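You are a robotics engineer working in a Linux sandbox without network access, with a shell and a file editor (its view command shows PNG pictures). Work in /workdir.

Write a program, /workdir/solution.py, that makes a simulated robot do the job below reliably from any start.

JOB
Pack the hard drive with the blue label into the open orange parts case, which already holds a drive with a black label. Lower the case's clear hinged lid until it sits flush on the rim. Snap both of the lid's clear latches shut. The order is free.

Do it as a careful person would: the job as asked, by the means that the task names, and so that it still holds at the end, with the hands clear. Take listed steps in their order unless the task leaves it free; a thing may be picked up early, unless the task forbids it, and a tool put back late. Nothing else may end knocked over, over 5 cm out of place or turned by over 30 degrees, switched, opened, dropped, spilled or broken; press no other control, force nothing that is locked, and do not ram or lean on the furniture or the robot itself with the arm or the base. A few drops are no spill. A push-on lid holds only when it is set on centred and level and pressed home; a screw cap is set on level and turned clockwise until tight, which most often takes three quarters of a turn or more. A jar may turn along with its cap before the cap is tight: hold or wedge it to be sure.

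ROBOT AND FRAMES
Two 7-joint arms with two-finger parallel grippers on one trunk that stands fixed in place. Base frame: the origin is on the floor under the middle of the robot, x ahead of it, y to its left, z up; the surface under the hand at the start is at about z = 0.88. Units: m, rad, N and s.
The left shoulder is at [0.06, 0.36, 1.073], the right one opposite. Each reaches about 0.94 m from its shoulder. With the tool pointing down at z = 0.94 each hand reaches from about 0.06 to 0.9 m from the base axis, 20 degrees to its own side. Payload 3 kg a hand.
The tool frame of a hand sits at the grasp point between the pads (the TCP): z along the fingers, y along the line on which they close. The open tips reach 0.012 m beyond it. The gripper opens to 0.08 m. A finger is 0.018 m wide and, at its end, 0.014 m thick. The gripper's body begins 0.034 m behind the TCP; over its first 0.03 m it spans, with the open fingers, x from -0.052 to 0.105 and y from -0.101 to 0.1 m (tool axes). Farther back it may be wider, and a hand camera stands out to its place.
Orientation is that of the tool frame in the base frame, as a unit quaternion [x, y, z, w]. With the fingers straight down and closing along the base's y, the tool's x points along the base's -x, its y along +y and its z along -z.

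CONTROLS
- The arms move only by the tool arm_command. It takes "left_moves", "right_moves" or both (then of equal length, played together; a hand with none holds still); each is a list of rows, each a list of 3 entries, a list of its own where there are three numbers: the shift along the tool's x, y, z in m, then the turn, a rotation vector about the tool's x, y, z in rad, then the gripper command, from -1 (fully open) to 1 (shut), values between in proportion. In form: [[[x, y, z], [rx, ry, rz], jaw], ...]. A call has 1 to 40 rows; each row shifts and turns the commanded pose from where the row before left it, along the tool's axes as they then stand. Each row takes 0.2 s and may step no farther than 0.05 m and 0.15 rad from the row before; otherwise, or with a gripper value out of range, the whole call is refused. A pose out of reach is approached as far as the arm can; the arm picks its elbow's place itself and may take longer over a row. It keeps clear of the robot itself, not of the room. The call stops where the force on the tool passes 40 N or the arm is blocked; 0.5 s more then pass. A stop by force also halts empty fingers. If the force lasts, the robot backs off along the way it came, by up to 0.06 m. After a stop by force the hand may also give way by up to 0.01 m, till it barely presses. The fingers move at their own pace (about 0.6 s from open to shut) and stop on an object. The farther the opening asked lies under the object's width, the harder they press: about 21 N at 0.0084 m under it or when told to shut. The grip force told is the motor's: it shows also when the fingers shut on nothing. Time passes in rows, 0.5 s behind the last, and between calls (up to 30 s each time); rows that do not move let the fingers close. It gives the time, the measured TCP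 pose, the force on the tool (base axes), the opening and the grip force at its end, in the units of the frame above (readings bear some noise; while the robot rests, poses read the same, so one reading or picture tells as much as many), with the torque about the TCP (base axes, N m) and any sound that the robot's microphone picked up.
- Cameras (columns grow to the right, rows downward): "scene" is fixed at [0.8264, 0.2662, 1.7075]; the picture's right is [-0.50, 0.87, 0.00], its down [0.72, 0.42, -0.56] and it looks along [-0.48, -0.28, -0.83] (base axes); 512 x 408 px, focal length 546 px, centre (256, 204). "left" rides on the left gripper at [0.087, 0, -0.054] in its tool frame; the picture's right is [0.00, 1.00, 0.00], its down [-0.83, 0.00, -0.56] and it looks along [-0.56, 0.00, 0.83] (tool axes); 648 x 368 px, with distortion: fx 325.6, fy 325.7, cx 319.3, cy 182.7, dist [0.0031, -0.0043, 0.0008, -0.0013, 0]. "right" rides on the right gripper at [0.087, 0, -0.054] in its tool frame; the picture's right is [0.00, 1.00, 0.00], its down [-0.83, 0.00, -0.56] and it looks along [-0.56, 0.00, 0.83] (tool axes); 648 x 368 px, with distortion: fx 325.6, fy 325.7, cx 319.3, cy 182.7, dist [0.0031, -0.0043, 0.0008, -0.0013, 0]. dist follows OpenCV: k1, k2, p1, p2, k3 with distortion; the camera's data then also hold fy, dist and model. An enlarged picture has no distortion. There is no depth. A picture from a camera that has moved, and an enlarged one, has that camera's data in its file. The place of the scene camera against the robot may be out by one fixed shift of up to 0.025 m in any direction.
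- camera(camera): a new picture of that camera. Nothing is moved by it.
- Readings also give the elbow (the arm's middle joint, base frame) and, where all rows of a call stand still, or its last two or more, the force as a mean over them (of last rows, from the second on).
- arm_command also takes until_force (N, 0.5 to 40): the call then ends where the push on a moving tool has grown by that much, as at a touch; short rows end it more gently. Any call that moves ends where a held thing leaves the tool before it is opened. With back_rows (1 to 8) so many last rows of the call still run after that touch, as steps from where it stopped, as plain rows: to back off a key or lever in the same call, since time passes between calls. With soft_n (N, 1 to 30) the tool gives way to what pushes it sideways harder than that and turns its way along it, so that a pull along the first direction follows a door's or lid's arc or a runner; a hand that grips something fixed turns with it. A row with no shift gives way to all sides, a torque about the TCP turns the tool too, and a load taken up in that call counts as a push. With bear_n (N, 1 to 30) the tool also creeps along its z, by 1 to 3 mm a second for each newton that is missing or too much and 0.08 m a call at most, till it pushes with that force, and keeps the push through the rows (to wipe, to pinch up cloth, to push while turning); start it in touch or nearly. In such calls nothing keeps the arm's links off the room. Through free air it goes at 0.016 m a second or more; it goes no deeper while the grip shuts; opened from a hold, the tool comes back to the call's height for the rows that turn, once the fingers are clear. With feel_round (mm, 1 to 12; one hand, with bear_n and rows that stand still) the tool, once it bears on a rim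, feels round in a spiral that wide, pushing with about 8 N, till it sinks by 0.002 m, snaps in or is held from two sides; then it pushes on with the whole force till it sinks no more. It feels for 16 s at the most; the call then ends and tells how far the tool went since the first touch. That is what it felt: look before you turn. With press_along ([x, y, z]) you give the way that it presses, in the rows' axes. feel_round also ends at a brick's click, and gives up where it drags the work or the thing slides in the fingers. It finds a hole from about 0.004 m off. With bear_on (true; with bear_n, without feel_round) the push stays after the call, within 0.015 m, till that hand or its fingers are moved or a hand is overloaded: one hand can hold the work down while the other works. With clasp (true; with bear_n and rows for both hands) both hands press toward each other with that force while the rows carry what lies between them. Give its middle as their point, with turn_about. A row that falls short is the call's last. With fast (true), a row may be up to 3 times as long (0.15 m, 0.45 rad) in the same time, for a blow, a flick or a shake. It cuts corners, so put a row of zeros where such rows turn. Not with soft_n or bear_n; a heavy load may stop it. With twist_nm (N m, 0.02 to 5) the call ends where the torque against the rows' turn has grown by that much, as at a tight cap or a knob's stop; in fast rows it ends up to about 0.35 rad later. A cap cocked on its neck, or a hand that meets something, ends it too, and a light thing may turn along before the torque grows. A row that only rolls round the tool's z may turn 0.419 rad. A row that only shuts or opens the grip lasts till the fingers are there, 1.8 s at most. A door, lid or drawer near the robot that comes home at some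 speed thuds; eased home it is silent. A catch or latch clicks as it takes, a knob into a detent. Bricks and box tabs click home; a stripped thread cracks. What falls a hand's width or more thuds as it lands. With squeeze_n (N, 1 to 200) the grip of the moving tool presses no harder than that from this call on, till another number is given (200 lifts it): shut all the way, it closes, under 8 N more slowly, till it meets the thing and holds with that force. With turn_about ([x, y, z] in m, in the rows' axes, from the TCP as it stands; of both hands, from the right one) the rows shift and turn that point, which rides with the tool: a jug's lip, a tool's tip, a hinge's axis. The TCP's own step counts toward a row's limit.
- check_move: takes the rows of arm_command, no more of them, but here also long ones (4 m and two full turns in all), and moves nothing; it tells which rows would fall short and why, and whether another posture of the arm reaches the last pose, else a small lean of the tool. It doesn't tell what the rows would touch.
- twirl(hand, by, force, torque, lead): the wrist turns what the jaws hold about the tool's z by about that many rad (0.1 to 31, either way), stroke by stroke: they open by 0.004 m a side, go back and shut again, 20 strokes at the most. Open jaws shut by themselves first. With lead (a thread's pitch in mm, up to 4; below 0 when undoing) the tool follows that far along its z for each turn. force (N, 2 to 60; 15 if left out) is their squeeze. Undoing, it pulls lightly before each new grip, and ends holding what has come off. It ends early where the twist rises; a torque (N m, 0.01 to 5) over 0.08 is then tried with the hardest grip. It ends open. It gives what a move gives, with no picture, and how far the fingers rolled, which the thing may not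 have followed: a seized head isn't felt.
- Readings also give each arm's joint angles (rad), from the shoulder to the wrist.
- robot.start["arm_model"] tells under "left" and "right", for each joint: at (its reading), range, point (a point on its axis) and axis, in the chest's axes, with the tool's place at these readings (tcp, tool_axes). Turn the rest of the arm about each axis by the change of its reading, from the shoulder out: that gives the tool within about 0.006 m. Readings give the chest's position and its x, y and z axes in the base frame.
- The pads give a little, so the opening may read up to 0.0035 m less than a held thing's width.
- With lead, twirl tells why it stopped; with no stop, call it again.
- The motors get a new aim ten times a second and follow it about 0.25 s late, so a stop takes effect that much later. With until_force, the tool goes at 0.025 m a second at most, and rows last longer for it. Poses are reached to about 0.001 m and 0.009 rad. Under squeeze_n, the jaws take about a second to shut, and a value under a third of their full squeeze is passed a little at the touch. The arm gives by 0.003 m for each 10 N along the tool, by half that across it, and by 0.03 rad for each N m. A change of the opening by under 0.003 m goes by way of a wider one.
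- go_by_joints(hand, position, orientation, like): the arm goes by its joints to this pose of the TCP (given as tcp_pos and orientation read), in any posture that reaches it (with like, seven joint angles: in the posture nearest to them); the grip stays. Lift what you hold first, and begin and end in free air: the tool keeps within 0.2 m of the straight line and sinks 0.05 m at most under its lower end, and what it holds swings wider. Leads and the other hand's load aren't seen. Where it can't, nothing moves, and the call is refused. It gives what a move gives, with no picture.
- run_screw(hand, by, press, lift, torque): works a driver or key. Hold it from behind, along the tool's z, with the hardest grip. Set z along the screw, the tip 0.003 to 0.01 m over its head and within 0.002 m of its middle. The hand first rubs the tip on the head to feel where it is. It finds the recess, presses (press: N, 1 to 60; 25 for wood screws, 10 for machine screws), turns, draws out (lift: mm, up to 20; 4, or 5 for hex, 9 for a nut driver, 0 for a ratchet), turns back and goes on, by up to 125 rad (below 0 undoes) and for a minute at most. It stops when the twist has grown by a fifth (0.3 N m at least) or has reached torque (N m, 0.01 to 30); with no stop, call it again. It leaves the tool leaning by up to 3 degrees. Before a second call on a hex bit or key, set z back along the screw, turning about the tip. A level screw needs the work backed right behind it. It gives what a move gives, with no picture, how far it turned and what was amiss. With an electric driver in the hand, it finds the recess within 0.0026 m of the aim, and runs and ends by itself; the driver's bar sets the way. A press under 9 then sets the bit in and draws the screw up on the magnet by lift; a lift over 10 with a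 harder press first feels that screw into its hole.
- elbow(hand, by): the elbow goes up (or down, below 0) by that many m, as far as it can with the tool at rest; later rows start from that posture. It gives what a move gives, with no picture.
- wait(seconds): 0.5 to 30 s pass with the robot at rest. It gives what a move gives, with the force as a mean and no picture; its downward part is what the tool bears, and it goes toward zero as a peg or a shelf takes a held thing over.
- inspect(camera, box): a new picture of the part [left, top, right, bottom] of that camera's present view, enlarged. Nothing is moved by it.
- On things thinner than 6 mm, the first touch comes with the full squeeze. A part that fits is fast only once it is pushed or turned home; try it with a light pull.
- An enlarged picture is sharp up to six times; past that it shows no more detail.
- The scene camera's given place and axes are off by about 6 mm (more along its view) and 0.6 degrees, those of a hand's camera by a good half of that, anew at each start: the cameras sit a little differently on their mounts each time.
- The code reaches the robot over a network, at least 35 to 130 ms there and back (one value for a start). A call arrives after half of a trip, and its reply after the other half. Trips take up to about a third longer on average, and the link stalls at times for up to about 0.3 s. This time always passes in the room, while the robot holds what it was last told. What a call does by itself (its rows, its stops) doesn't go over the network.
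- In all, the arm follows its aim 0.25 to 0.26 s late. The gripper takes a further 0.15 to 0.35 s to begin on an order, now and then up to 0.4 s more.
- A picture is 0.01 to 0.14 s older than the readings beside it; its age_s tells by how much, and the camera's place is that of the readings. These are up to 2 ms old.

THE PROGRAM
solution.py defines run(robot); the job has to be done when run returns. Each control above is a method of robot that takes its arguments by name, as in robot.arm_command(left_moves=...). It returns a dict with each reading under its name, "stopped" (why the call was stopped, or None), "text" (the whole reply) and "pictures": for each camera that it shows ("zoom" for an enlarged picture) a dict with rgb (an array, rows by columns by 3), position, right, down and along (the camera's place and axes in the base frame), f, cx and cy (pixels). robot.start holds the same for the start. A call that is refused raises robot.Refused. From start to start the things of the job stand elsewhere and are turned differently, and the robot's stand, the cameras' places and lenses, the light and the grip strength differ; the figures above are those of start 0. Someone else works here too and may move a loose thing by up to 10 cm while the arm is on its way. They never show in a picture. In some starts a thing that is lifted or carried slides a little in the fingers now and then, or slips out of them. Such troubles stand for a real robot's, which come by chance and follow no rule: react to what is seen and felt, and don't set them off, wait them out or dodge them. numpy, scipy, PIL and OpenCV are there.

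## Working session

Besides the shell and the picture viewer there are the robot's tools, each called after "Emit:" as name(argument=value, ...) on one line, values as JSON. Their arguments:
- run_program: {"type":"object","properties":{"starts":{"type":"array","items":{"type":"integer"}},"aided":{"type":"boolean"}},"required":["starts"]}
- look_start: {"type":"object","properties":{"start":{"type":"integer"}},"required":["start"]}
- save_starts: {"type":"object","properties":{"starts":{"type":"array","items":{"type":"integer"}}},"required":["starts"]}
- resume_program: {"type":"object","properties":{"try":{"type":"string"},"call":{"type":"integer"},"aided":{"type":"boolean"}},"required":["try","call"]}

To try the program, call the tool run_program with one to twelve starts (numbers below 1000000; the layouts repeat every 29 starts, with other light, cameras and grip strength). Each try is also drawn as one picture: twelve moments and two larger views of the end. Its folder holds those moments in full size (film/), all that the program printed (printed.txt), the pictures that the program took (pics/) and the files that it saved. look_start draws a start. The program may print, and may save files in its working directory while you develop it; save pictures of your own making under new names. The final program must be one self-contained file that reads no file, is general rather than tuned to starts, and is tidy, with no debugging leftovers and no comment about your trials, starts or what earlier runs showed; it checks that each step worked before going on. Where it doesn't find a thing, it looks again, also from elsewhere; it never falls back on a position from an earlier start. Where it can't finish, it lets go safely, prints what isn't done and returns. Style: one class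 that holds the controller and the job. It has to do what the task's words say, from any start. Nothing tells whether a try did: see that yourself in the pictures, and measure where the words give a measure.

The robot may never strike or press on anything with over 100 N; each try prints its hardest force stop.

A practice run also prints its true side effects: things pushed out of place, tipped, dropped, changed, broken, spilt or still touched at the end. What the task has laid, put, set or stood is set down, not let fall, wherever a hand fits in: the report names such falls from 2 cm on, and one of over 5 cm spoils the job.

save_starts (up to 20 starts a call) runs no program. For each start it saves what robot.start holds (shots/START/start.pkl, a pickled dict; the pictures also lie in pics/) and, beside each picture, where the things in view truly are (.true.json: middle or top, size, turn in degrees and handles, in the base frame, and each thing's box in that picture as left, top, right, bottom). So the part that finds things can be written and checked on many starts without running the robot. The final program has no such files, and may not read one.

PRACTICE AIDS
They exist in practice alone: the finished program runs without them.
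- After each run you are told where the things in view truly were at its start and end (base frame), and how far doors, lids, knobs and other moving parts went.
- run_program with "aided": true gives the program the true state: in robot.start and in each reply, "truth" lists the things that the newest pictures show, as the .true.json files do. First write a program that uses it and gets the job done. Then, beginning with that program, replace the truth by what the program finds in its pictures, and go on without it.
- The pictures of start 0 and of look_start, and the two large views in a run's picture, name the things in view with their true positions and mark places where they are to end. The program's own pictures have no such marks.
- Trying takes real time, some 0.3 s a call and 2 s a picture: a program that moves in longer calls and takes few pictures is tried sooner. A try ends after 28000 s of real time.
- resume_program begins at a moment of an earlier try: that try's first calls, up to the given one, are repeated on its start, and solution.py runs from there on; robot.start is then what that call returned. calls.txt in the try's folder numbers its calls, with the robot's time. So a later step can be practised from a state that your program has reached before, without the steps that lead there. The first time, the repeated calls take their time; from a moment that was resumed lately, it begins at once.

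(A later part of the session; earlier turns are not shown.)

Emit:
run_program(starts=[2001,2002,2003,2004,2005,2006,2007,2008,2009,2010,2011,2012])

```text
start 2001: the program ran to its end; ended at 156 s after 119 calls; force stops 0; side effects: none; picture: runs/048_start2001/film.png
truly, at the start (base frame, m): hard drive middle [0.442, -0.004, 0.885], turned 4.0 degrees; orange parts case top [0.586, 0.138, 0.883], turned -84.0 degrees; parts case lid middle [0.647, 0.144, 0.988], turned to 92.0 degrees (shut 0.0, open 92.0); left case latch middle [0.642, 0.204, 1.064], turned to 80.0 degrees (shut 0.0, open 80.0); right case latch middle [0.655, 0.083, 1.064], turned to 80.0 degrees (shut 0.0, open 80.0); precision screwdriver middle [0.53, 0.521, 0.891], turned -93.0 degrees; precision screwdriver middle [0.531, 0.547, 0.891], turned -93.0 degrees; screwdriver tray middle [0.532, 0.559, 0.9], turned -93.0 degrees; plastic offcut middle [0.627, 0.601, 0.922], turned -145.0 degrees; precision screwdriver middle [0.533, 0.573, 0.891], turned -93.0 degrees
truly, at the end (base frame, m): parts case lid middle [0.588, 0.138, 0.932], turned to -0.0 degrees (shut 0.0, open 92.0); left case latch middle [0.519, 0.19, 0.917], turned to -0.0 degrees (shut 0.0, open 80.0); right case latch middle [0.534, 0.069, 0.917], turned to -0.0 degrees (shut 0.0, open 80.0); parts case middle [0.586, 0.137, 0.903], turned -83.0 degrees; disk eraser switch middle [0.807, 0.206, 0.974], turned to -22.0 degrees (shut -22.0, open 22.0); erase button middle [0.811, 0.076, 0.977], slid to -0.0 (shut 0.0, open 0.003); board fragment middle [0.7, 0.25, 0.884], turned -90.0 degrees; flex offcut middle [0.689, 0.03, 0.888], turned 44.0 degrees; steel bracket middle [0.745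, 0.039, 0.884], turned 111.0 degrees; monitor socket middle [0.77, 0.285, 0.886], turned -23.0 degrees; disk eraser drawer middle [0.861, 0.14, 0.909], slid to 0.0 (shut 0.0, open 0.125); disk eraser middle [0.93, 0.14, 0.945], turned -90.0 degrees; cell tester spring contact middle [0.88, -0.037, 0.944], slid to -0.0 (shut 0.0, open 0.011); test button middle [0.801, -0.116, 0.909], slid to -0.0 (shut 0.0, open 0.003); lithium cell middle [0.685, -0.18, 0.889], turned -90.0 degrees; cell tester middle [0.87, -0.07, 0.912], turned -90.0 degrees
truly, parts that move: parts case lid turns from 0 (shut) to 92 (open) degrees: 92 at the start, -0 to 92 on the way, -0 at the end; left case latch turns from 0 (shut) to 80 (open) degrees: 80 at the start, -0 to 80 on the way, -0 at the end; right case latch turns from 0 (shut) to 80 (open) degrees: 80 at the start, -0 to 80 on the way, -0 at the end; laptop lid turns from 0 (shut) to 120 (open) degrees: -0 at the start, -0 to -0 on the way, -0 at the end; disk eraser switch turns from -22 (shut) to 22 (open) degrees: -22 at the start, -22 to -22 on the way, -22 at the end; erase button slides from 0 (shut) to 3 (open) mm: -0 at the start, -0 to -0 on the way, -0 at the end; disk eraser drawer slides from 0 (shut) to 125 (open) mm: 0 at the start, 0 to 0 on the way, 0 at the end; cell tester spring contact slides from 0 (shut) to 11 (open) mm: -0 at the start, -0 to -0 on the way, -0 at the end
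The drive is packed, the lid is flush and both latches are shut.

start 2002: the program ran to its end; ended at 138 s after 101 calls; force stops 1, the hardest at 40 N; side effects: none; picture: runs/048_start2002/film.png
truly, at the start (base frame, m): hard drive middle [0.486, -0.337, 0.885], turned -179.0 degrees; orange parts case top [0.499, 0.173, 0.883], turned -55.0 degrees; parts case lid middle [0.55, 0.208, 0.988], turned to 92.0 degrees (shut 0.0, open 92.0); left case latch middle [0.516, 0.258, 1.064], turned to 80.0 degrees (shut 0.0, open 80.0); right case latch middle [0.586, 0.158, 1.064], turned to 80.0 degrees (shut 0.0, open 80.0); hard drive middle [0.478, 0.203, 0.889], turned -55.0 degrees; precision screwdriver middle [0.53, 0.471, 0.891], turned -93.0 degrees; screwdriver tray middle [0.532, 0.509, 0.9], turned -93.0 degrees; parts case middle [0.497, 0.172, 0.903], turned -55.0 degrees; precision screwdriver middle [0.531, 0.497, 0.891], turned -93.0 degrees; precision screwdriver middle [0.533, 0.523, 0.891], turned -93.0 degrees
truly, at the end (base frame, m): parts case lid middle [0.502, 0.175, 0.932], turned to -0.0 degrees (shut 0.0, open 92.0); left case latch middle [0.416, 0.188, 0.917], turned to -0.0 degrees (shut 0.0, open 80.0); right case latch middle [0.486, 0.088, 0.917], turned to 0.1 degrees (shut 0.0, open 80.0); parts case middle [0.5, 0.173, 0.903], turned -55.0 degrees; board fragment middle [0.7, 0.2, 0.884], turned -90.0 degrees; disk eraser switch middle [0.807, 0.156, 0.974], turned to -22.0 degrees (shut -22.0, open 22.0); monitor socket middle [0.77, 0.235, 0.886], turned -23.0 degrees; flex offcut middle [0.689, -0.02, 0.888], turned 44.0 degrees; steel bracket middle [0.745, -0.011, 0.884], turned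 111.0 degrees
truly, parts that move: parts case lid turns from 0 (shut) to 92 (open) degrees: 92 at the start, -0 to 92 on the way, -0 at the end; left case latch turns from 0 (shut) to 80 (open) degrees: 80 at the start, -0 to 80 on the way, -0 at the end; right case latch turns from 0 (shut) to 80 (open) degrees: 80 at the start, 0.1 to 80 on the way, 0.1 at the end; laptop lid turns from 0 (shut) to 120 (open) degrees: -0 at the start, -0 to -0 on the way, -0 at the end; disk eraser switch turns from -22 (shut) to 22 (open) degrees: -22 at the start, -22 to -22 on the way, -22 at the end; preheater dial turns from 0 (shut) to 120 (open) degrees: 0 at the start, 0 to 0 on the way, 0 at the end; scrap scale tare button slides from 0 (shut) to 2 (open) mm: -0 at the start, -0 to -0 on the way, -0 at the end; test button slides from 0 (shut) to 3 (open) mm: -0 at the start, -0 to -0 on the way, -0 at the end
The drive is packed, the lid is flush and both latches are shut.

start 2003: the program ran to its end; ended at 141 s after 101 calls; force stops 0; side effects: none; picture: runs/048_start2003/film.png
truly, at the start (base frame, m): hard drive middle [0.479, -0.239, 0.885], turned 43.0 degrees; orange parts case top [0.51, 0.193, 0.883], turned 47.0 degrees; parts case lid middle [0.465, 0.235, 0.988], turned to 92.0 degrees (shut 0.0, open 92.0); left case latch middle [0.423, 0.192, 1.064], turned to 80.0 degrees (shut 0.0, open 80.0); right case latch middle [0.506, 0.281, 1.064], turned to 80.0 degrees (shut 0.0, open 80.0); erase button middle [0.761, 0.076, 0.977], slid to -0.0 (shut 0.0, open 0.003); lithium cell middle [0.635, -0.18, 0.889], turned -90.0 degrees; flex offcut middle [0.639, 0.03, 0.888], turned 44.0 degrees; lithium cell middle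 [0.669, -0.18, 0.889], turned -90.0 degrees; test button middle [0.751, -0.116, 0.909], slid to -0.0 (shut 0.0, open 0.003); lithium cell middle [0.703, -0.18, 0.889], turned -90.0 degrees; steel bracket middle [0.695, 0.039, 0.884], turned 111.0 degrees; cell tester spring contact middle [0.83, -0.037, 0.944], slid to -0.0 (shut 0.0, open 0.011); cell tester middle [0.82, -0.07, 0.912], turned -90.0 degrees; precision screwdriver middle [0.48, 0.521, 0.891], turned -93.0 degrees; disk eraser switch middle [0.757, 0.206, 0.974], turned to -22.0 degrees (shut -22.0, open 22.0)
truly, at the end (base frame, m): parts case lid middle [0.509, 0.194, 0.932], turned to -0.0 degrees (shut 0.0, open 92.0); left case latch middle [0.514, 0.108, 0.917], turned to -0.0 degrees (shut 0.0, open 80.0); right case latch middle [0.597, 0.197, 0.917], turned to -0.0 degrees (shut 0.0, open 80.0); parts case middle [0.511, 0.192, 0.903], turned 47.0 degrees; disk eraser switch middle [0.757, 0.206, 0.974], turned to -22.0 degrees (shut -22.0, open 22.0); board fragment middle [0.65, 0.25, 0.884], turned -90.0 degrees; flex offcut middle [0.639, 0.03, 0.888], turned 44.0 degrees; steel bracket middle [0.695, 0.039, 0.884], turned 111.0 degrees; disk eraser drawer middle [0.811, 0.14, 0.909], slid to 0.0 (shut 0.0, open 0.125); disk eraser middle [0.88, 0.14, 0.945], turned -90.0 degrees
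truly, parts that move: parts case lid turns from 0 (shut) to 92 (open) degrees: 92 at the start, -0 to 92 on the way, -0 at the end; left case latch turns from 0 (shut) to 80 (open) degrees: 80 at the start, -0 to 80 on the way, -0 at the end; right case latch turns from 0 (shut) to 80 (open) degrees: 80 at the start, -0 to 80 on the way, -0 at the end; erase button slides from 0 (shut) to 3 (open) mm: -0 at the start, -0 to -0 on the way, -0 at the end; test button slides from 0 (shut) to 3 (open) mm: -0 at the start, -0 to -0 on the way, -0 at the end; cell tester spring contact slides from 0 (shut) to 11 (open) mm: -0 at the start, -0 to -0 on the way, -0 at the end; disk eraser switch turns from -22 (shut) to 22 (open) degrees: -22 at the start, -22 to -22 on the way, -22 at the end; laptop lid turns from 0 (shut) to 120 (open) degrees: -0 at the start, -0 to -0 on the way, -0 at the end
The drive is packed, the lid is flush and both latches are shut.

start 2004: the program ran to its end; ended at 153 s after 117 calls; force stops 0; side effects: none; picture: runs/048_start2004/film.png
truly, at the start (base frame, m): hard drive middle [0.399, -0.083, 0.885], turned -97.0 degrees; orange parts case top [0.456, 0.303, 0.883], turned 80.0 degrees; parts case lid middle [0.395, 0.313, 0.988], turned to 92.0 degrees (shut 0.0, open 92.0); left case latch middle [0.384, 0.254, 1.064], turned to 80.0 degrees (shut 0.0, open 80.0); right case latch middle [0.405, 0.375, 1.064], turned to 80.0 degrees (shut 0.0, open 80.0); precision screwdriver middle [0.48, 0.521, 0.891], turned -93.0 degrees; plastic offcut middle [0.577, 0.601, 0.922], turned -145.0 degrees; screwdriver tray middle [0.482, 0.559, 0.9], turned -93.0 degrees; precision screwdriver middle [0.481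, 0.547, 0.891], turned -93.0 degrees; precision screwdriver middle [0.483, 0.573, 0.891], turned -93.0 degrees; board fragment middle [0.618, 0.557, 0.896], turned 131.0 degrees; parts case middle [0.458, 0.303, 0.903], turned 80.0 degrees; tuner can middle [0.635, 0.584, 0.888], turned -86.0 degrees; capacitor middle [0.643, 0.563, 0.885], turned 83.0 degrees; choke coil middle [0.65, 0.551, 0.886], turned -180.0 degrees; spindle motor middle [0.634, 0.626, 0.891], turned -90.0 degrees
truly, at the end (base frame, m): parts case lid middle [0.45, 0.304, 0.932], turned to -0.0 degrees (shut 0.0, open 92.0); left case latch middle [0.502, 0.235, 0.917], turned to -0.0 degrees (shut 0.0, open 80.0); right case latch middle [0.521, 0.356, 0.917], turned to -0.0 degrees (shut 0.0, open 80.0); parts case middle [0.452, 0.304, 0.903], turned 81.0 degrees; precision screwdriver middle [0.48, 0.521, 0.891], turned -93.0 degrees; board fragment middle [0.65, 0.25, 0.884], turned -90.0 degrees; precision screwdriver middle [0.481, 0.547, 0.891], turned -93.0 degrees; screwdriver tray middle [0.482, 0.559, 0.9], turned -93.0 degrees; precision screwdriver middle [0.483, 0.573, 0.891], turned -93.0 degrees; disk eraser switch middle [0.757, 0.206, 0.974], turned to -22.0 degrees (shut -22.0, open 22.0); monitor socket middle [0.72, 0.285, 0.886], turned -23.0 degrees; board fragment middle [0.618, 0.557, 0.896], turned 131.0 degrees; erase button middle [0.761, 0.076, 0.977], slid to -0.0 (shut 0.0, open 0.003); flex offcut middle [0.639, 0.03, 0.888], turned 44.0 degrees
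truly, parts that move: parts case lid turns from 0 (shut) to 92 (open) degrees: 92 at the start, -0 to 92 on the way, -0 at the end; left case latch turns from 0 (shut) to 80 (open) degrees: 80 at the start, -0 to 80 on the way, -0 at the end; right case latch turns from 0 (shut) to 80 (open) degrees: 80 at the start, -0 to 80 on the way, -0 at the end; laptop lid turns from 0 (shut) to 120 (open) degrees: -0 at the start, -0 to -0 on the way, -0 at the end; erase button slides from 0 (shut) to 3 (open) mm: -0 at the start, -0 to -0 on the way, -0 at the end; disk eraser switch turns from -22 (shut) to 22 (open) degrees: -22 at the start, -22 to -22 on the way, -22 at the end; test button slides from 0 (shut) to 3 (open) mm: -0 at the start, -0 to -0 on the way, -0 at the end; cell tester spring contact slides from 0 (shut) to 11 (open) mm: -0 at the start, -0 to -0 on the way, -0 at the end
The drive is packed, the lid is flush and both latches are shut.

start 2005: the program ran to its end; ended at 142 s after 99 calls; force stops 0; side effects: none; picture: runs/048_start2005/film.png
truly, at the start (base frame, m): hard drive middle [0.565, -0.225, 0.885], turned 96.0 degrees; orange parts case top [0.51, 0.069, 0.883], turned 74.0 degrees; parts case lid middle [0.451, 0.085, 0.988], turned to 92.0 degrees (shut 0.0, open 92.0); left case latch middle [0.433, 0.028, 1.064], turned to 80.0 degrees (shut 0.0, open 80.0); right case latch middle [0.466, 0.145, 1.064], turned to 80.0 degrees (shut 0.0, open 80.0); lithium cell middle [0.685, -0.23, 0.889], turned -90.0 degrees; erase button middle [0.811, 0.026, 0.977], slid to -0.0 (shut 0.0, open 0.003); lithium cell middle [0.719, -0.23, 0.889], turned -90.0 degrees; flex offcut middle [0.689, -0.02, 0.888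], turned 44.0 degrees; test button middle [0.801, -0.166, 0.909], slid to -0.0 (shut 0.0, open 0.003); lithium cell middle [0.753, -0.23, 0.889], turned -90.0 degrees; precision screwdriver middle [0.53, 0.471, 0.891], turned -93.0 degrees; hard drive middle [0.5, 0.034, 0.889], turned 74.0 degrees; precision screwdriver middle [0.531, 0.497, 0.891], turned -93.0 degrees; screwdriver tray middle [0.532, 0.509, 0.9], turned -93.0 degrees; steel bracket middle [0.745, -0.011, 0.884], turned 111.0 degrees
truly, at the end (base frame, m): parts case lid middle [0.508, 0.069, 0.932], turned to -0.0 degrees (shut 0.0, open 92.0); left case latch middle [0.552, -0.005, 0.917], turned to -0.0 degrees (shut 0.0, open 80.0); right case latch middle [0.584, 0.113, 0.917], turned to -0.0 degrees (shut 0.0, open 80.0); parts case middle [0.51, 0.069, 0.903], turned 75.0 degrees; flex offcut middle [0.689, -0.02, 0.888], turned 44.0 degrees; board fragment middle [0.7, 0.2, 0.884], turned -90.0 degrees; disk eraser switch middle [0.807, 0.156, 0.974], turned to -22.0 degrees (shut -22.0, open 22.0); erase button middle [0.811, 0.026, 0.977], slid to -0.0 (shut 0.0, open 0.003); steel bracket middle [0.745, -0.011, 0.884], turned 111.0 degrees; monitor socket middle [0.77, 0.235, 0.886], turned -23.0 degrees; disk eraser drawer middle [0.861, 0.09, 0.909], slid to 0.0 (shut 0.0, open 0.125); lithium cell middle [0.685, -0.23, 0.889], turned -90.0 degrees
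truly, parts that move: parts case lid turns from 0 (shut) to 92 (open) degrees: 92 at the start, -0 to 92 on the way, -0 at the end; left case latch turns from 0 (shut) to 80 (open) degrees: 80 at the start, -0 to 80 on the way, -0 at the end; right case latch turns from 0 (shut) to 80 (open) degrees: 80 at the start, -0 to 80 on the way, -0 at the end; erase button slides from 0 (shut) to 3 (open) mm: -0 at the start, -0 to -0 on the way, -0 at the end; test button slides from 0 (shut) to 3 (open) mm: -0 at the start, -0 to -0 on the way, -0 at the end; laptop lid turns from 0 (shut) to 120 (open) degrees: -0 at the start, -0 to -0 on the way, -0 at the end; disk eraser switch turns from -22 (shut) to 22 (open) degrees: -22 at the start, -22 to -22 on the way, -22 at the end; preheater dial turns from 0 (shut) to 120 (open) degrees: 0 at the start, 0 to 0 on the way, 0 at the end
The drive is packed, the lid is flush and both latches are shut.

start 2006: the program ran to its end; ended at 140 s after 99 calls; force stops 0; side effects: none; picture: runs/048_start2006/film.png
truly, at the start (base frame, m): hard drive middle [0.455, -0.247, 0.885], turned 61.0 degrees; orange parts case top [0.494, 0.162, 0.883], turned 66.0 degrees; parts case lid middle [0.438, 0.187, 0.988], turned to 92.0 degrees (shut 0.0, open 92.0); left case latch middle [0.412, 0.133, 1.064], turned to 80.0 degrees (shut 0.0, open 80.0); right case latch middle [0.462, 0.244, 1.064], turned to 80.0 degrees (shut 0.0, open 80.0); hard drive middle [0.479, 0.129, 0.889], turned 66.0 degrees; precision screwdriver middle [0.53, 0.571, 0.891], turned -93.0 degrees; lithium cell middle [0.685, -0.13, 0.889], turned -90.0 degrees; parts case middle [0.496, 0.161, 0.903], turned 66.0 degrees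; screwdriver tray middle [0.532, 0.609, 0.9], turned -93.0 degrees; precision screwdriver middle [0.531, 0.597, 0.891], turned -93.0 degrees; flex offcut middle [0.689, 0.08, 0.888], turned 44.0 degrees; lithium cell middle [0.719, -0.13, 0.889], turned -90.0 degrees; precision screwdriver middle [0.533, 0.623, 0.891], turned -93.0 degrees; erase button middle [0.811, 0.126, 0.977], slid to -0.0 (shut 0.0, open 0.003); lithium cell middle [0.753, -0.13, 0.889], turned -90.0 degrees
truly, at the end (base frame, m): parts case lid middle [0.491, 0.163, 0.932], turned to -0.0 degrees (shut 0.0, open 92.0); left case latch middle [0.525, 0.084, 0.917], turned to -0.0 degrees (shut 0.0, open 80.0); right case latch middle [0.573, 0.196, 0.917], turned to -0.0 degrees (shut 0.0, open 80.0); parts case middle [0.493, 0.162, 0.903], turned 67.0 degrees; flex offcut middle [0.689, 0.08, 0.888], turned 44.0 degrees; steel bracket middle [0.745, 0.089, 0.884], turned 111.0 degrees; lithium cell middle [0.685, -0.13, 0.889], turned -90.0 degrees
truly, parts that move: parts case lid turns from 0 (shut) to 92 (open) degrees: 92 at the start, -0 to 92 on the way, -0 at the end; left case latch turns from 0 (shut) to 80 (open) degrees: 80 at the start, -0 to 80 on the way, -0 at the end; right case latch turns from 0 (shut) to 80 (open) degrees: 80 at the start, -0 to 80 on the way, -0 at the end; erase button slides from 0 (shut) to 3 (open) mm: -0 at the start, -0 to -0 on the way, -0 at the end; laptop lid turns from 0 (shut) to 120 (open) degrees: -0 at the start, -0 to -0 on the way, -0 at the end; disk eraser switch turns from -22 (shut) to 22 (open) degrees: -22 at the start, -22 to -22 on the way, -22 at the end; preheater dial turns from 0 (shut) to 120 (open) degrees: 0 at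 the start, 0 to 0 on the way, 0 at the end; test button slides from 0 (shut) to 3 (open) mm: -0 at the start, -0 to -0 on the way, -0 at the end
The drive is packed, the lid is flush and both latches are shut.

start 2007: the program ran to its end; ended at 139 s after 105 calls; force stops 0; side effects: none; picture: runs/048_start2007/film.png
truly, at the start (base frame, m): hard drive middle [0.43, -0.231, 0.885], turned 167.0 degrees; parts case lid middle [0.484, -0.022, 0.988], turned to 92.0 degrees (shut 0.0, open 92.0); left case latch middle [0.544, -0.017, 1.064], turned to 80.0 degrees (shut 0.0, open 80.0); right case latch middle [0.423, -0.031, 1.064], turned to 80.0 degrees (shut 0.0, open 80.0); disk eraser switch middle [0.757, 0.206, 0.974], turned to -22.0 degrees (shut -22.0, open 22.0); board fragment middle [0.65, 0.25, 0.884], turned -90.0 degrees; monitor socket middle [0.72, 0.285, 0.886], turned -23.0 degrees; erase button middle [0.761, 0.076, 0.977], slid to -0.0 (shut 0.0, open 0.003); precision screwdriver middle [0.48, 0.521, 0.891], turned -93.0 degrees; disk eraser drawer middle [0.811, 0.14, 0.909], slid to 0.0 (shut 0.0, open 0.125); hard drive middle [0.513, 0.043, 0.889], turned -173.0 degrees; parts case middle [0.477, 0.041, 0.903], turned -173.0 degrees; board fragment middle [0.618, 0.557, 0.896], turned 131.0 degrees; choke coil middle [0.686, 0.517, 0.883], turned 98.0 degrees; display module middle [0.747, 0.531, 0.92], turned -114.0 degrees; sensor strip board middle [0.774, 0.46, 0.889], turned 132.0 degrees
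truly, at the end (base frame, m): parts case lid middle [0.477, 0.038, 0.932], turned to -0.0 degrees (shut 0.0, open 92.0); left case latch middle [0.53, 0.106, 0.917], turned to -0.0 degrees (shut 0.0, open 80.0); right case latch middle [0.409, 0.093, 0.917], turned to -0.0 degrees (shut 0.0, open 80.0); parts case middle [0.477, 0.04, 0.903], turned -174.0 degrees; flex offcut middle [0.639, 0.03, 0.888], turned 44.0 degrees; erase button middle [0.761, 0.076, 0.977], slid to -0.0 (shut 0.0, open 0.003); steel bracket middle [0.695, 0.039, 0.884], turned 111.0 degrees; lithium cell middle [0.635, -0.18, 0.889], turned -90.0 degrees; disk eraser switch middle [0.757, 0.206, 0.974], turned to -22.0 degrees (shut -22.0, open 22.0); board fragment middle [0.65, 0.25, 0.884], turned -90.0 degrees; lithium cell middle [0.669, -0.18, 0.889], turned -90.0 degrees; lithium cell middle [0.703, -0.18, 0.889], turned -90.0 degrees; disk eraser drawer middle [0.811, 0.14, 0.909], slid to 0.0 (shut 0.0, open 0.125); monitor socket middle [0.72, 0.285, 0.886], turned -23.0 degrees
truly, parts that move: parts case lid turns from 0 (shut) to 92 (open) degrees: 92 at the start, -0 to 92 on the way, -0 at the end; left case latch turns from 0 (shut) to 80 (open) degrees: 80 at the start, -0 to 80 on the way, -0 at the end; right case latch turns from 0 (shut) to 80 (open) degrees: 80 at the start, -0 to 80 on the way, -0 at the end; disk eraser switch turns from -22 (shut) to 22 (open) degrees: -22 at the start, -22 to -22 on the way, -22 at the end; erase button slides from 0 (shut) to 3 (open) mm: -0 at the start, -0 to -0 on the way, -0 at the end; disk eraser drawer slides from 0 (shut) to 125 (open) mm: 0 at the start, 0 to 0 on the way, 0 at the end; laptop lid turns from 0 (shut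) to 120 (open) degrees: -0 at the start, -0 to -0 on the way, -0 at the end; preheater dial turns from 0 (shut) to 120 (open) degrees: 0 at the start, 0 to 0 on the way, 0 at the end
The drive is packed, the lid is flush and both latches are shut.

start 2008: the program ran to its end; ended at 148 s after 104 calls; force stops 0; side effects: none; picture: runs/048_start2008/film.png
truly, at the start (base frame, m): hard drive middle [0.366, -0.214, 0.885], turned 177.0 degrees; orange parts case top [0.396, 0.169, 0.883], turned 130.0 degrees; parts case lid middle [0.349, 0.129, 0.988], turned to 92.0 degrees (shut 0.0, open 92.0); left case latch middle [0.386, 0.083, 1.064], turned to 80.0 degrees (shut 0.0, open 80.0); right case latch middle [0.308, 0.176, 1.064], turned to 80.0 degrees (shut 0.0, open 80.0); erase button middle [0.711, 0.076, 0.977], slid to -0.0 (shut 0.0, open 0.003); flex offcut middle [0.589, 0.03, 0.888], turned 44.0 degrees; hard drive middle [0.419, 0.141, 0.889], turned 130.0 degrees; steel bracket middle [0.645, 0.039, 0.884], turned 111.0 degrees; lithium cell middle [0.585, -0.18, 0.889], turned -90.0 degrees; parts case middle [0.398, 0.17, 0.903], turned 130.0 degrees; test button middle [0.701, -0.116, 0.909], slid to -0.0 (shut 0.0, open 0.003); lithium cell middle [0.619, -0.18, 0.889], turned -90.0 degrees; disk eraser switch middle [0.707, 0.206, 0.974], turned to -22.0 degrees (shut -22.0, open 22.0); cell tester spring contact middle [0.78, -0.037, 0.944], slid to -0.0 (shut 0.0, open 0.011); lithium cell middle [0.653, -0.18, 0.889], turned -90.0 degrees
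truly, at the end (base frame, m): parts case lid middle [0.395, 0.168, 0.932], turned to -0.0 degrees (shut 0.0, open 92.0); left case latch middle [0.481, 0.161, 0.917], turned to -0.0 degrees (shut 0.0, open 80.0); right case latch middle [0.404, 0.255, 0.917], turned to -0.0 degrees (shut 0.0, open 80.0); parts case middle [0.397, 0.169, 0.903], turned 129.0 degrees; board fragment middle [0.6, 0.25, 0.884], turned -90.0 degrees; disk eraser switch middle [0.707, 0.206, 0.974], turned to -22.0 degrees (shut -22.0, open 22.0); flex offcut middle [0.589, 0.03, 0.888], turned 44.0 degrees; monitor socket middle [0.67, 0.285, 0.886], turned -23.0 degrees; steel bracket middle [0.645, 0.039, 0.884], turned 111.0 degrees; usb socket middle [0.585, -0.54, 0.884], turned -140.0 degrees; flex offcut middle [0.583, -0.454, 0.887], turned 153.0 degrees; disk eraser drawer middle [0.761, 0.14, 0.909], slid to 0.0 (shut 0.0, open 0.125)
truly, parts that move: parts case lid turns from 0 (shut) to 92 (open) degrees: 92 at the start, -0 to 92 on the way, -0 at the end; left case latch turns from 0 (shut) to 80 (open) degrees: 80 at the start, -0 to 80 on the way, -0 at the end; right case latch turns from 0 (shut) to 80 (open) degrees: 80 at the start, -0 to 80 on the way, -0 at the end; erase button slides from 0 (shut) to 3 (open) mm: -0 at the start, -0 to -0 on the way, -0 at the end; test button slides from 0 (shut) to 3 (open) mm: -0 at the start, -0 to -0 on the way, -0 at the end; disk eraser switch turns from -22 (shut) to 22 (open) degrees: -22 at the start, -22 to -22 on the way, -22 at the end; cell tester spring contact slides from 0 (shut) to 11 (open) mm: -0 at the start, -0 to -0 on the way, -0 at the end; laptop lid turns from 0 (shut) to 120 (open) degrees: -0 at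 the start, -0 to -0 on the way, -0 at the end
The drive is packed, the lid is flush and both latches are shut.

start 2009: the program ran to its end; ended at 147 s after 105 calls; force stops 0; side effects: none; picture: runs/048_start2009/film.png
truly, at the start (base frame, m): hard drive middle [0.679, -0.058, 0.885], turned -28.0 degrees; orange parts case top [0.527, 0.142, 0.883], turned 136.0 degrees; parts case lid middle [0.484, 0.097, 0.988], turned to 92.0 degrees (shut 0.0, open 92.0); left case latch middle [0.527, 0.055, 1.064], turned to 80.0 degrees (shut 0.0, open 80.0); right case latch middle [0.439, 0.139, 1.064], turned to 80.0 degrees (shut 0.0, open 80.0); parts case middle [0.529, 0.144, 0.903], turned 136.0 degrees; lithium cell middle [0.685, -0.18, 0.889], turned -90.0 degrees; hard drive middle [0.553, 0.117, 0.889], turned 136.0 degrees
truly, at the end (base frame, m): parts case lid middle [0.527, 0.141, 0.932], turned to -0.0 degrees (shut 0.0, open 92.0); left case latch middle [0.613, 0.145, 0.917], turned to -0.0 degrees (shut 0.0, open 80.0); right case latch middle [0.524, 0.229, 0.917], turned to 0.1 degrees (shut 0.0, open 80.0); parts case middle [0.528, 0.143, 0.903], turned 137.0 degrees; board fragment middle [0.7, 0.25, 0.884], turned -90.0 degrees; flex offcut middle [0.689, 0.03, 0.888], turned 44.0 degrees; disk eraser switch middle [0.807, 0.206, 0.974], turned to -22.0 degrees (shut -22.0, open 22.0); steel bracket middle [0.745, 0.039, 0.884], turned 111.0 degrees; monitor socket middle [0.77, 0.285, 0.886], turned -23.0 degrees; disk eraser drawer middle [0.861, 0.14, 0.909], slid to 0.0 (shut 0.0, open 0.125)
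truly, parts that move: parts case lid turns from 0 (shut) to 92 (open) degrees: 92 at the start, -0 to 92 on the way, -0 at the end; left case latch turns from 0 (shut) to 80 (open) degrees: 80 at the start, -0 to 80 on the way, -0 at the end; right case latch turns from 0 (shut) to 80 (open) degrees: 80 at the start, 0.1 to 80 on the way, 0.1 at the end; laptop lid turns from 0 (shut) to 120 (open) degrees: -0 at the start, -0 to -0 on the way, -0 at the end; erase button slides from 0 (shut) to 3 (open) mm: -0 at the start, -0 to -0 on the way, -0 at the end; disk eraser switch turns from -22 (shut) to 22 (open) degrees: -22 at the start, -22 to -22 on the way, -22 at the end; test button slides from 0 (shut) to 3 (open) mm: -0 at the start, -0 to -0 on the way, -0 at the end; cell tester spring contact slides from 0 (shut) to 11 (open) mm: -0 at the start, -0 to -0 on the way, -0 at the end
The drive is packed, the lid is flush and both latches are shut.

start 2010: the program ran to its end; ended at 116 s after 93 calls; force stops 0; side effects: none; picture: runs/048_start2010/film.png
truly, at the start (base frame, m): hard drive middle [0.503, -0.386, 0.885], turned 177.0 degrees; orange parts case top [0.465, -0.102, 0.883], turned -169.0 degrees; parts case lid middle [0.477, -0.163, 0.988], turned to 92.0 degrees (shut 0.0, open 92.0); left case latch middle [0.536, -0.152, 1.064], turned to 80.0 degrees (shut 0.0, open 80.0); right case latch middle [0.416, -0.175, 1.064], turned to 80.0 degrees (shut 0.0, open 80.0); erase button middle [0.761, 0.076, 0.977], slid to -0.0 (shut 0.0, open 0.003); parts case middle [0.465, -0.1, 0.903], turned -169.0 degrees; hard drive middle [0.5, -0.095, 0.889], turned -169.0 degrees; flex offcut middle [0.639, 0.03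, 0.888], turned 44.0 degrees; choke coil middle [0.65, -0.385, 0.883], turned 86.0 degrees; flex offcut middle [0.633, -0.454, 0.887], turned 153.0 degrees; router board middle [0.66, -0.31, 0.887], turned -90.0 degrees; disk eraser switch middle [0.757, 0.206, 0.974], turned to -22.0 degrees (shut -22.0, open 22.0); lithium cell middle [0.635, -0.18, 0.889], turned -90.0 degrees; steel bracket middle [0.695, 0.039, 0.884], turned 111.0 degrees
truly, at the end (base frame, m): hard drive middle [0.486, -0.101, 0.898], turned 100.0 degrees; orange parts case top [0.466, -0.104, 0.883], turned -170.0 degrees; parts case lid middle [0.466, -0.104, 0.932], turned to -0.0 degrees (shut 0.0, open 92.0); left case latch middle [0.514, -0.033, 0.917], turned to -0.0 degrees (shut 0.0, open 80.0); right case latch middle [0.394, -0.054, 0.917], turned to -0.0 degrees (shut 0.0, open 80.0); parts case middle [0.465, -0.102, 0.903], turned -170.0 degrees; hard drive middle [0.501, -0.098, 0.889], turned -170.0 degrees; lithium cell middle [0.635, -0.18, 0.889], turned -90.0 degrees; screwdriver tray middle [0.482, 0.559, 0.9], turned -93.0 degrees; lithium cell middle [0.669, -0.18, 0.889], turned -90.0 degrees; flex offcut middle [0.639, 0.03, 0.888], turned 44.0 degrees; precision screwdriver middle [0.481, 0.547, 0.891], turned -93.0 degrees; precision screwdriver middle [0.483, 0.573, 0.891], turned -93.0 degrees; lithium cell middle [0.703, -0.18, 0.889], turned -90.0 degrees; laptop lid middle [0.381, 0.843, 0.912], turned to -0.0 degrees (shut 0.0, open 120.0); test button middle [0.751, -0.116, 0.909], slid to -0.0 (shut 0.0, open 0.003)
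truly, parts that move: parts case lid turns from 0 (shut) to 92 (open) degrees: 92 at the start, -0 to 92 on the way, -0 at the end; left case latch turns from 0 (shut) to 80 (open) degrees: 80 at the start, -0 to 80 on the way, -0 at the end; right case latch turns from 0 (shut) to 80 (open) degrees: 80 at the start, -0 to 80 on the way, -0 at the end; erase button slides from 0 (shut) to 3 (open) mm: -0 at the start, -0 to -0 on the way, -0 at the end; disk eraser switch turns from -22 (shut) to 22 (open) degrees: -22 at the start, -22 to -22 on the way, -22 at the end; laptop lid turns from 0 (shut) to 120 (open) degrees: -0 at the start, -0 to -0 on the way, -0 at the end; test button slides from 0 (shut) to 3 (open) mm: -0 at the start, -0 to -0 on the way, -0 at the end; preheater dial turns from 0 (shut) to 120 (open) degrees: 0 at the start, 0 to 0 on the way, 0 at the end
The drive is packed, the lid is flush and both latches are shut.

start 2011: the program ran to its end; ended at 118 s after 90 calls; force stops 0; side effects: none; picture: runs/048_start2011/film.png
truly, at the start (base frame, m): hard drive middle [0.55, -0.361, 0.885], turned -172.0 degrees; orange parts case top [0.471, 0.068, 0.883], turned -79.0 degrees; parts case lid middle [0.531, 0.08, 0.988], turned to 92.0 degrees (shut 0.0, open 92.0); left case latch middle [0.521, 0.139, 1.064], turned to 80.0 degrees (shut 0.0, open 80.0); right case latch middle [0.545, 0.019, 1.064], turned to 80.0 degrees (shut 0.0, open 80.0); lithium cell middle [0.685, -0.23, 0.889], turned -90.0 degrees; hard drive middle [0.464, 0.103, 0.889], turned -79.0 degrees; parts case middle [0.469, 0.067, 0.903], turned -79.0 degrees; lithium cell middle [0.719, -0.23, 0.889], turned -90.0 degrees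; disk eraser switch middle [0.807, 0.156, 0.974], turned to -22.0 degrees (shut -22.0, open 22.0)
truly, at the end (base frame, m): orange parts case top [0.472, 0.068, 0.883], turned -80.0 degrees; parts case lid middle [0.472, 0.068, 0.932], turned to -0.0 degrees (shut 0.0, open 92.0); left case latch middle [0.4, 0.116, 0.917], turned to -0.0 degrees (shut 0.0, open 80.0); right case latch middle [0.422, -0.004, 0.917], turned to 0.1 degrees (shut 0.0, open 80.0); parts case middle [0.47, 0.068, 0.903], turned -80.0 degrees; hard drive middle [0.466, 0.104, 0.889], turned -80.0 degrees; antenna lead middle [0.443, 0.614, 0.87]; antenna lead middle [0.463, 0.608, 0.868]; flex offcut middle [0.689, -0.02, 0.888], turned 44.0 degrees; laptop lid middle [0.432, 0.793, 0.912], turned to -0.0 degrees (shut 0.0, open 120.0); screwdriver tray middle [0.532, 0.509, 0.9], turned -93.0 degrees; erase button middle [0.811, 0.026, 0.977], slid to -0.0 (shut 0.0, open 0.003); laptop middle [0.434, 0.793, 0.894], turned -86.0 degrees; board fragment middle [0.7, 0.2, 0.884], turned -90.0 degrees; steel bracket middle [0.745, -0.011, 0.884], turned 111.0 degrees; disk eraser switch middle [0.807, 0.156, 0.974], turned to -22.0 degrees (shut -22.0, open 22.0)
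truly, parts that move: parts case lid turns from 0 (shut) to 92 (open) degrees: 92 at the start, -0 to 92 on the way, -0 at the end; left case latch turns from 0 (shut) to 80 (open) degrees: 80 at the start, -0 to 80 on the way, -0 at the end; right case latch turns from 0 (shut) to 80 (open) degrees: 80 at the start, 0.1 to 80 on the way, 0.1 at the end; disk eraser switch turns from -22 (shut) to 22 (open) degrees: -22 at the start, -22 to -22 on the way, -22 at the end; laptop lid turns from 0 (shut) to 120 (open) degrees: -0 at the start, -0 to -0 on the way, -0 at the end; erase button slides from 0 (shut) to 3 (open) mm: -0 at the start, -0 to -0 on the way, -0 at the end; test button slides from 0 (shut) to 3 (open) mm: -0 at the start, -0 to -0 on the way, -0 at the end; preheater dial turns from 0 (shut) to 120 (open) degrees: 0 at the start, 0 to 0 on the way, 0 at the end
The drive is packed, the lid is flush and both latches are shut.

start 2012: the program ran to its end; ended at 119 s after 91 calls; force stops 0; side effects: none; picture: runs/048_start2012/film.png
truly, at the start (base frame, m): hard drive middle [0.556, -0.213, 0.885], turned 3.0 degrees; orange parts case top [0.541, 0.109, 0.883], turned 2.0 degrees; parts case lid middle [0.539, 0.17, 0.988], turned to 92.0 degrees (shut 0.0, open 92.0); left case latch middle [0.479, 0.17, 1.064], turned to 80.0 degrees (shut 0.0, open 80.0); right case latch middle [0.601, 0.173, 1.064], turned to 80.0 degrees (shut 0.0, open 80.0); precision screwdriver middle [0.48, 0.471, 0.891], turned -93.0 degrees; lithium cell middle [0.635, -0.23, 0.889], turned -90.0 degrees; precision screwdriver middle [0.481, 0.497, 0.891], turned -93.0 degrees; screwdriver tray middle [0.482, 0.509, 0.9],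 turned -93.0 degrees; lithium cell middle [0.669, -0.23, 0.889], turned -90.0 degrees; precision screwdriver middle [0.483, 0.523, 0.891], turned -93.0 degrees; plastic offcut middle [0.577, 0.551, 0.922], turned -145.0 degrees; flex offcut middle [0.639, -0.02, 0.888], turned 44.0 degrees; erase button middle [0.761, 0.026, 0.977], slid to -0.0 (shut 0.0, open 0.003); board fragment middle [0.617, 0.507, 0.896], turned 131.0 degrees; lithium cell middle [0.703, -0.23, 0.889], turned -90.0 degrees
truly, at the end (base frame, m): parts case lid middle [0.542, 0.112, 0.932], turned to -0.0 degrees (shut 0.0, open 92.0); left case latch middle [0.483, 0.049, 0.917], turned to -0.0 degrees (shut 0.0, open 80.0); right case latch middle [0.605, 0.051, 0.917], turned to 0.1 degrees (shut 0.0, open 80.0); parts case middle [0.542, 0.11, 0.903], turned 1.0 degrees; hard drive middle [0.506, 0.111, 0.889], turned 1.0 degrees; antenna lead middle [0.393, 0.614, 0.87]; disk eraser switch middle [0.757, 0.156, 0.974], turned to -22.0 degrees (shut -22.0, open 22.0); antenna lead middle [0.413, 0.608, 0.868]; erase button middle [0.761, 0.026, 0.977], slid to -0.0 (shut 0.0, open 0.003); board fragment middle [0.65, 0.2, 0.884], turned -90.0 degrees; flex offcut middle [0.639, -0.02, 0.888], turned 44.0 degrees; screwdriver tray middle [0.482, 0.509, 0.9], turned -93.0 degrees; laptop lid middle [0.382, 0.793, 0.912], turned to -0.0 degrees (shut 0.0, open 120.0); steel bracket middle [0.695, -0.011, 0.884], turned 111.0 degrees; monitor socket middle [0.72, 0.235, 0.886], turned -23.0 degrees; laptop middle [0.384, 0.793, 0.894], turned -86.0 degrees
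truly, parts that move: parts case lid turns from 0 (shut) to 92 (open) degrees: 92 at the start, -0 to 92 on the way, -0 at the end; left case latch turns from 0 (shut) to 80 (open) degrees: 80 at the start, -0 to 80 on the way, -0 at the end; right case latch turns from 0 (shut) to 80 (open) degrees: 80 at the start, 0.1 to 80 on the way, 0.1 at the end; erase button slides from 0 (shut) to 3 (open) mm: -0 at the start, -0 to -0 on the way, -0 at the end; laptop lid turns from 0 (shut) to 120 (open) degrees: -0 at the start, -0 to -0 on the way, -0 at the end; disk eraser switch turns from -22 (shut) to 22 (open) degrees: -22 at the start, -22 to -22 on the way, -22 at the end; test button slides from 0 (shut) to 3 (open) mm: -0 at the start, -0 to -0 on the way, -0 at the end; cell tester spring contact slides from 0 (shut) to 11 (open) mm: -0 at the start, -0 to -0 on the way, -0 at the end
The drive is packed, the lid is flush and both latches are shut.
```

```bash
cd /workdir && cat dev/mont.py; for s in 2001 2002 2004; do echo == $s; ls runs/048_start$s; ls runs/048_start$s/pics | tr '\n' ' ' | sed 's/[0-9]*_[a-z]*\.json//g; s/[0-9]*_[a-z]*\.true\.json//g'; echo; done; grep -n -i "stop\|thud" runs/048_start*/calls.txt | cut -c1-260 | head -60
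```

```text
import sys, glob, os
from PIL import Image, ImageDraw
d, cols, scale = sys.argv[1], int(sys.argv[2]), float(sys.argv[3])
fs = [f for f in sorted(glob.glob(d + '/pics/*.png')) if not os.path.basename(f).startswith('000')][int(sys.argv[4]):]
w, h = int(648 * scale), int(368 * scale)
out = Image.new('RGB', (w * cols, h * ((len(fs) + cols - 1) // cols)))
for i, f in enumerate(fs):
    im = Image.open(f).convert('RGB').resize((w, h)); ImageDraw.Draw(im).text((3, 3), os.path.basename(f)[:-4], fill=(255, 255, 0))
    out.paste(im, (i % cols * w, i // cols * h))
out.save('pics/v.png'); print(len(fs), out.size)
== 2001
calls.txt
film
film.png
pics
printed.txt
solution.py
 000_left.png  000_right.png  000_scene.png  006_right.png  012_left.png  016_left.png  020_left.png  023_left.png  029_left.png  031_left.png  033_left.png  038_left.png  052_left.png  055_left.png  060_left.png  062_left.png  065_left.png  071_left.png  076_left.png  089_left.png  093_left.png  117_left.png  142_left.png 
== 2002
calls.txt
film
film.png
pics
printed.txt
solution.py
 000_left.png  000_right.png  000_scene.png  005_right.png  009_right.png  013_right.png  017_right.png  020_right.png  025_right.png  027_right.png  029_right.png  035_right.png  040_right.png  053_right.png  060_left.png  064_left.png  068_left.png  071_left.png  096_left.png  121_left.png 
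== 2004
calls.txt
film
film.png
pics
printed.txt
solution.py
 000_left.png  000_right.png  000_scene.png  005_right.png  012_left.png  015_left.png  019_left.png  022_left.png  027_left.png  030_left.png  032_left.png  040_left.png  044_left.png  048_left.png  051_left.png  053_left.png  058_left.png  063_left.png  078_left.png  082_left.png  111_left.png  139_left.png 
```

View /workdir/runs/048_start2002/film.png

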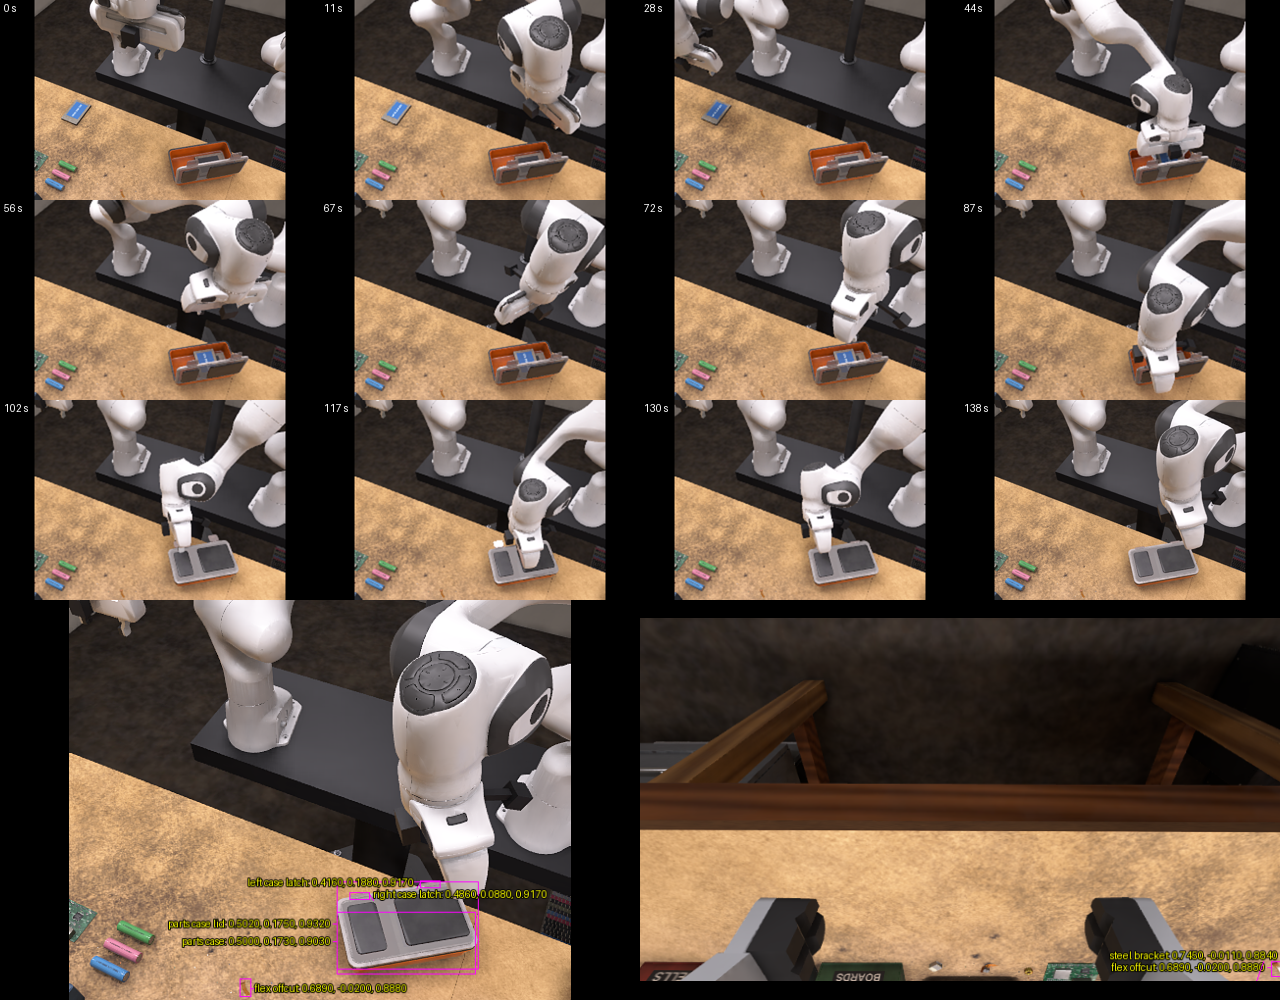

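```bash
cd /workdir && cut -c1-170 runs/048_start2002/calls.txt | sed -n 1,110p; python dev/mont.py runs/048_start2001 5 0.42 0; cp pics/v.png pics/v2001.png; python dev/mont.py runs/048_start2004 5 0.42 0; cp pics/v.png pics/v2004.png
```

```text
1 0.1 s check_move
2 3.0 s arm_command
3 3.1 s check_move
4 4.4 s arm_command
5 4.5 s camera
6 5.0 s check_move
7 8.0 s arm_command
8 8.1 s camera
9 8.2 s check_move
10 11.3 s arm_command
11 11.4 s camera
12 11.4 s check_move
13 16.6 s arm_command
14 16.7 s camera
15 16.7 s check_move
16 19.7 s arm_command
17 19.8 s camera
18 21.3 s check_move
19 21.4 s check_move
20 28.0 s arm_command
21 28.0 s camera
22 29.5 s arm_command
23 29.5 s camera
24 30.5 s arm_command
25 30.6 s camera
26 31.4 s arm_command
27 32.2 s arm_command
28 32.9 s arm_command
29 35.4 s arm_command
30 35.4 s camera
31 37.1 s arm_command
32 37.9 s arm_command
33 43.9 s arm_command
34 43.9 s camera
35 44.7 s arm_command
36 48.0 s arm_command
37 49.1 s arm_command
38 50.3 s arm_command
39 51.8 s arm_command
40 51.9 s check_move
41 53.0 s arm_command
42 53.8 s arm_command
43 53.8 s check_move
44 55.6 s arm_command
45 55.6 s camera
46 55.9 s check_move
47 60.6 s arm_command
48 60.6 s check_move
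49 60.7 s check_move
50 63.9 s arm_command
51 63.9 s camera
52 64.0 s check_move
53 66.9 s arm_command
54 67.0 s camera
55 67.1 s check_move
56 72.0 s arm_command
57 72.1 s camera
58 72.2 s check_move
59 75.1 s arm_command
60 75.2 s camera
61 76.5 s arm_command
62 76.6 s check_move
63 81.3 s arm_command
64 82.1 s arm_command
65 82.9 s arm_command
66 85.4 s arm_command
67 86.2 s arm_command
68 86.9 s arm_command
69 90.9 s arm_command
70 94.8 s arm_command
71 96.8 s arm_command
72 102.5 s arm_command
73 104.4 s arm_command
74 106.0 s arm_command
75 106.0 s check_move
76 107.7 s arm_command
77 108.8 s arm_command
78 108.9 s check_move
79 110.5 s arm_command
80 110.5 s camera
81 112.1 s arm_command
82 112.2 s check_move
83 114.3 s arm_command
84 116.8 s arm_command
85 117.5 s arm_command
86 118.3 s arm_command
87 119.6 s arm_command
88 120.4 s arm_command
89 123.5 s arm_command
90 124.7 s arm_command
91 126.1 s arm_command
92 126.8 s arm_command
93 130.2 s arm_command
94 131.3 s arm_command
95 132.9 s arm_command
96 133.0 s check_move
97 134.3 s arm_command
98 135.9 s arm_command
99 135.9 s check_move
100 137.6 s arm_command
101 137.7 s camera
20 (1360, 616)
19 (1360, 616)
```

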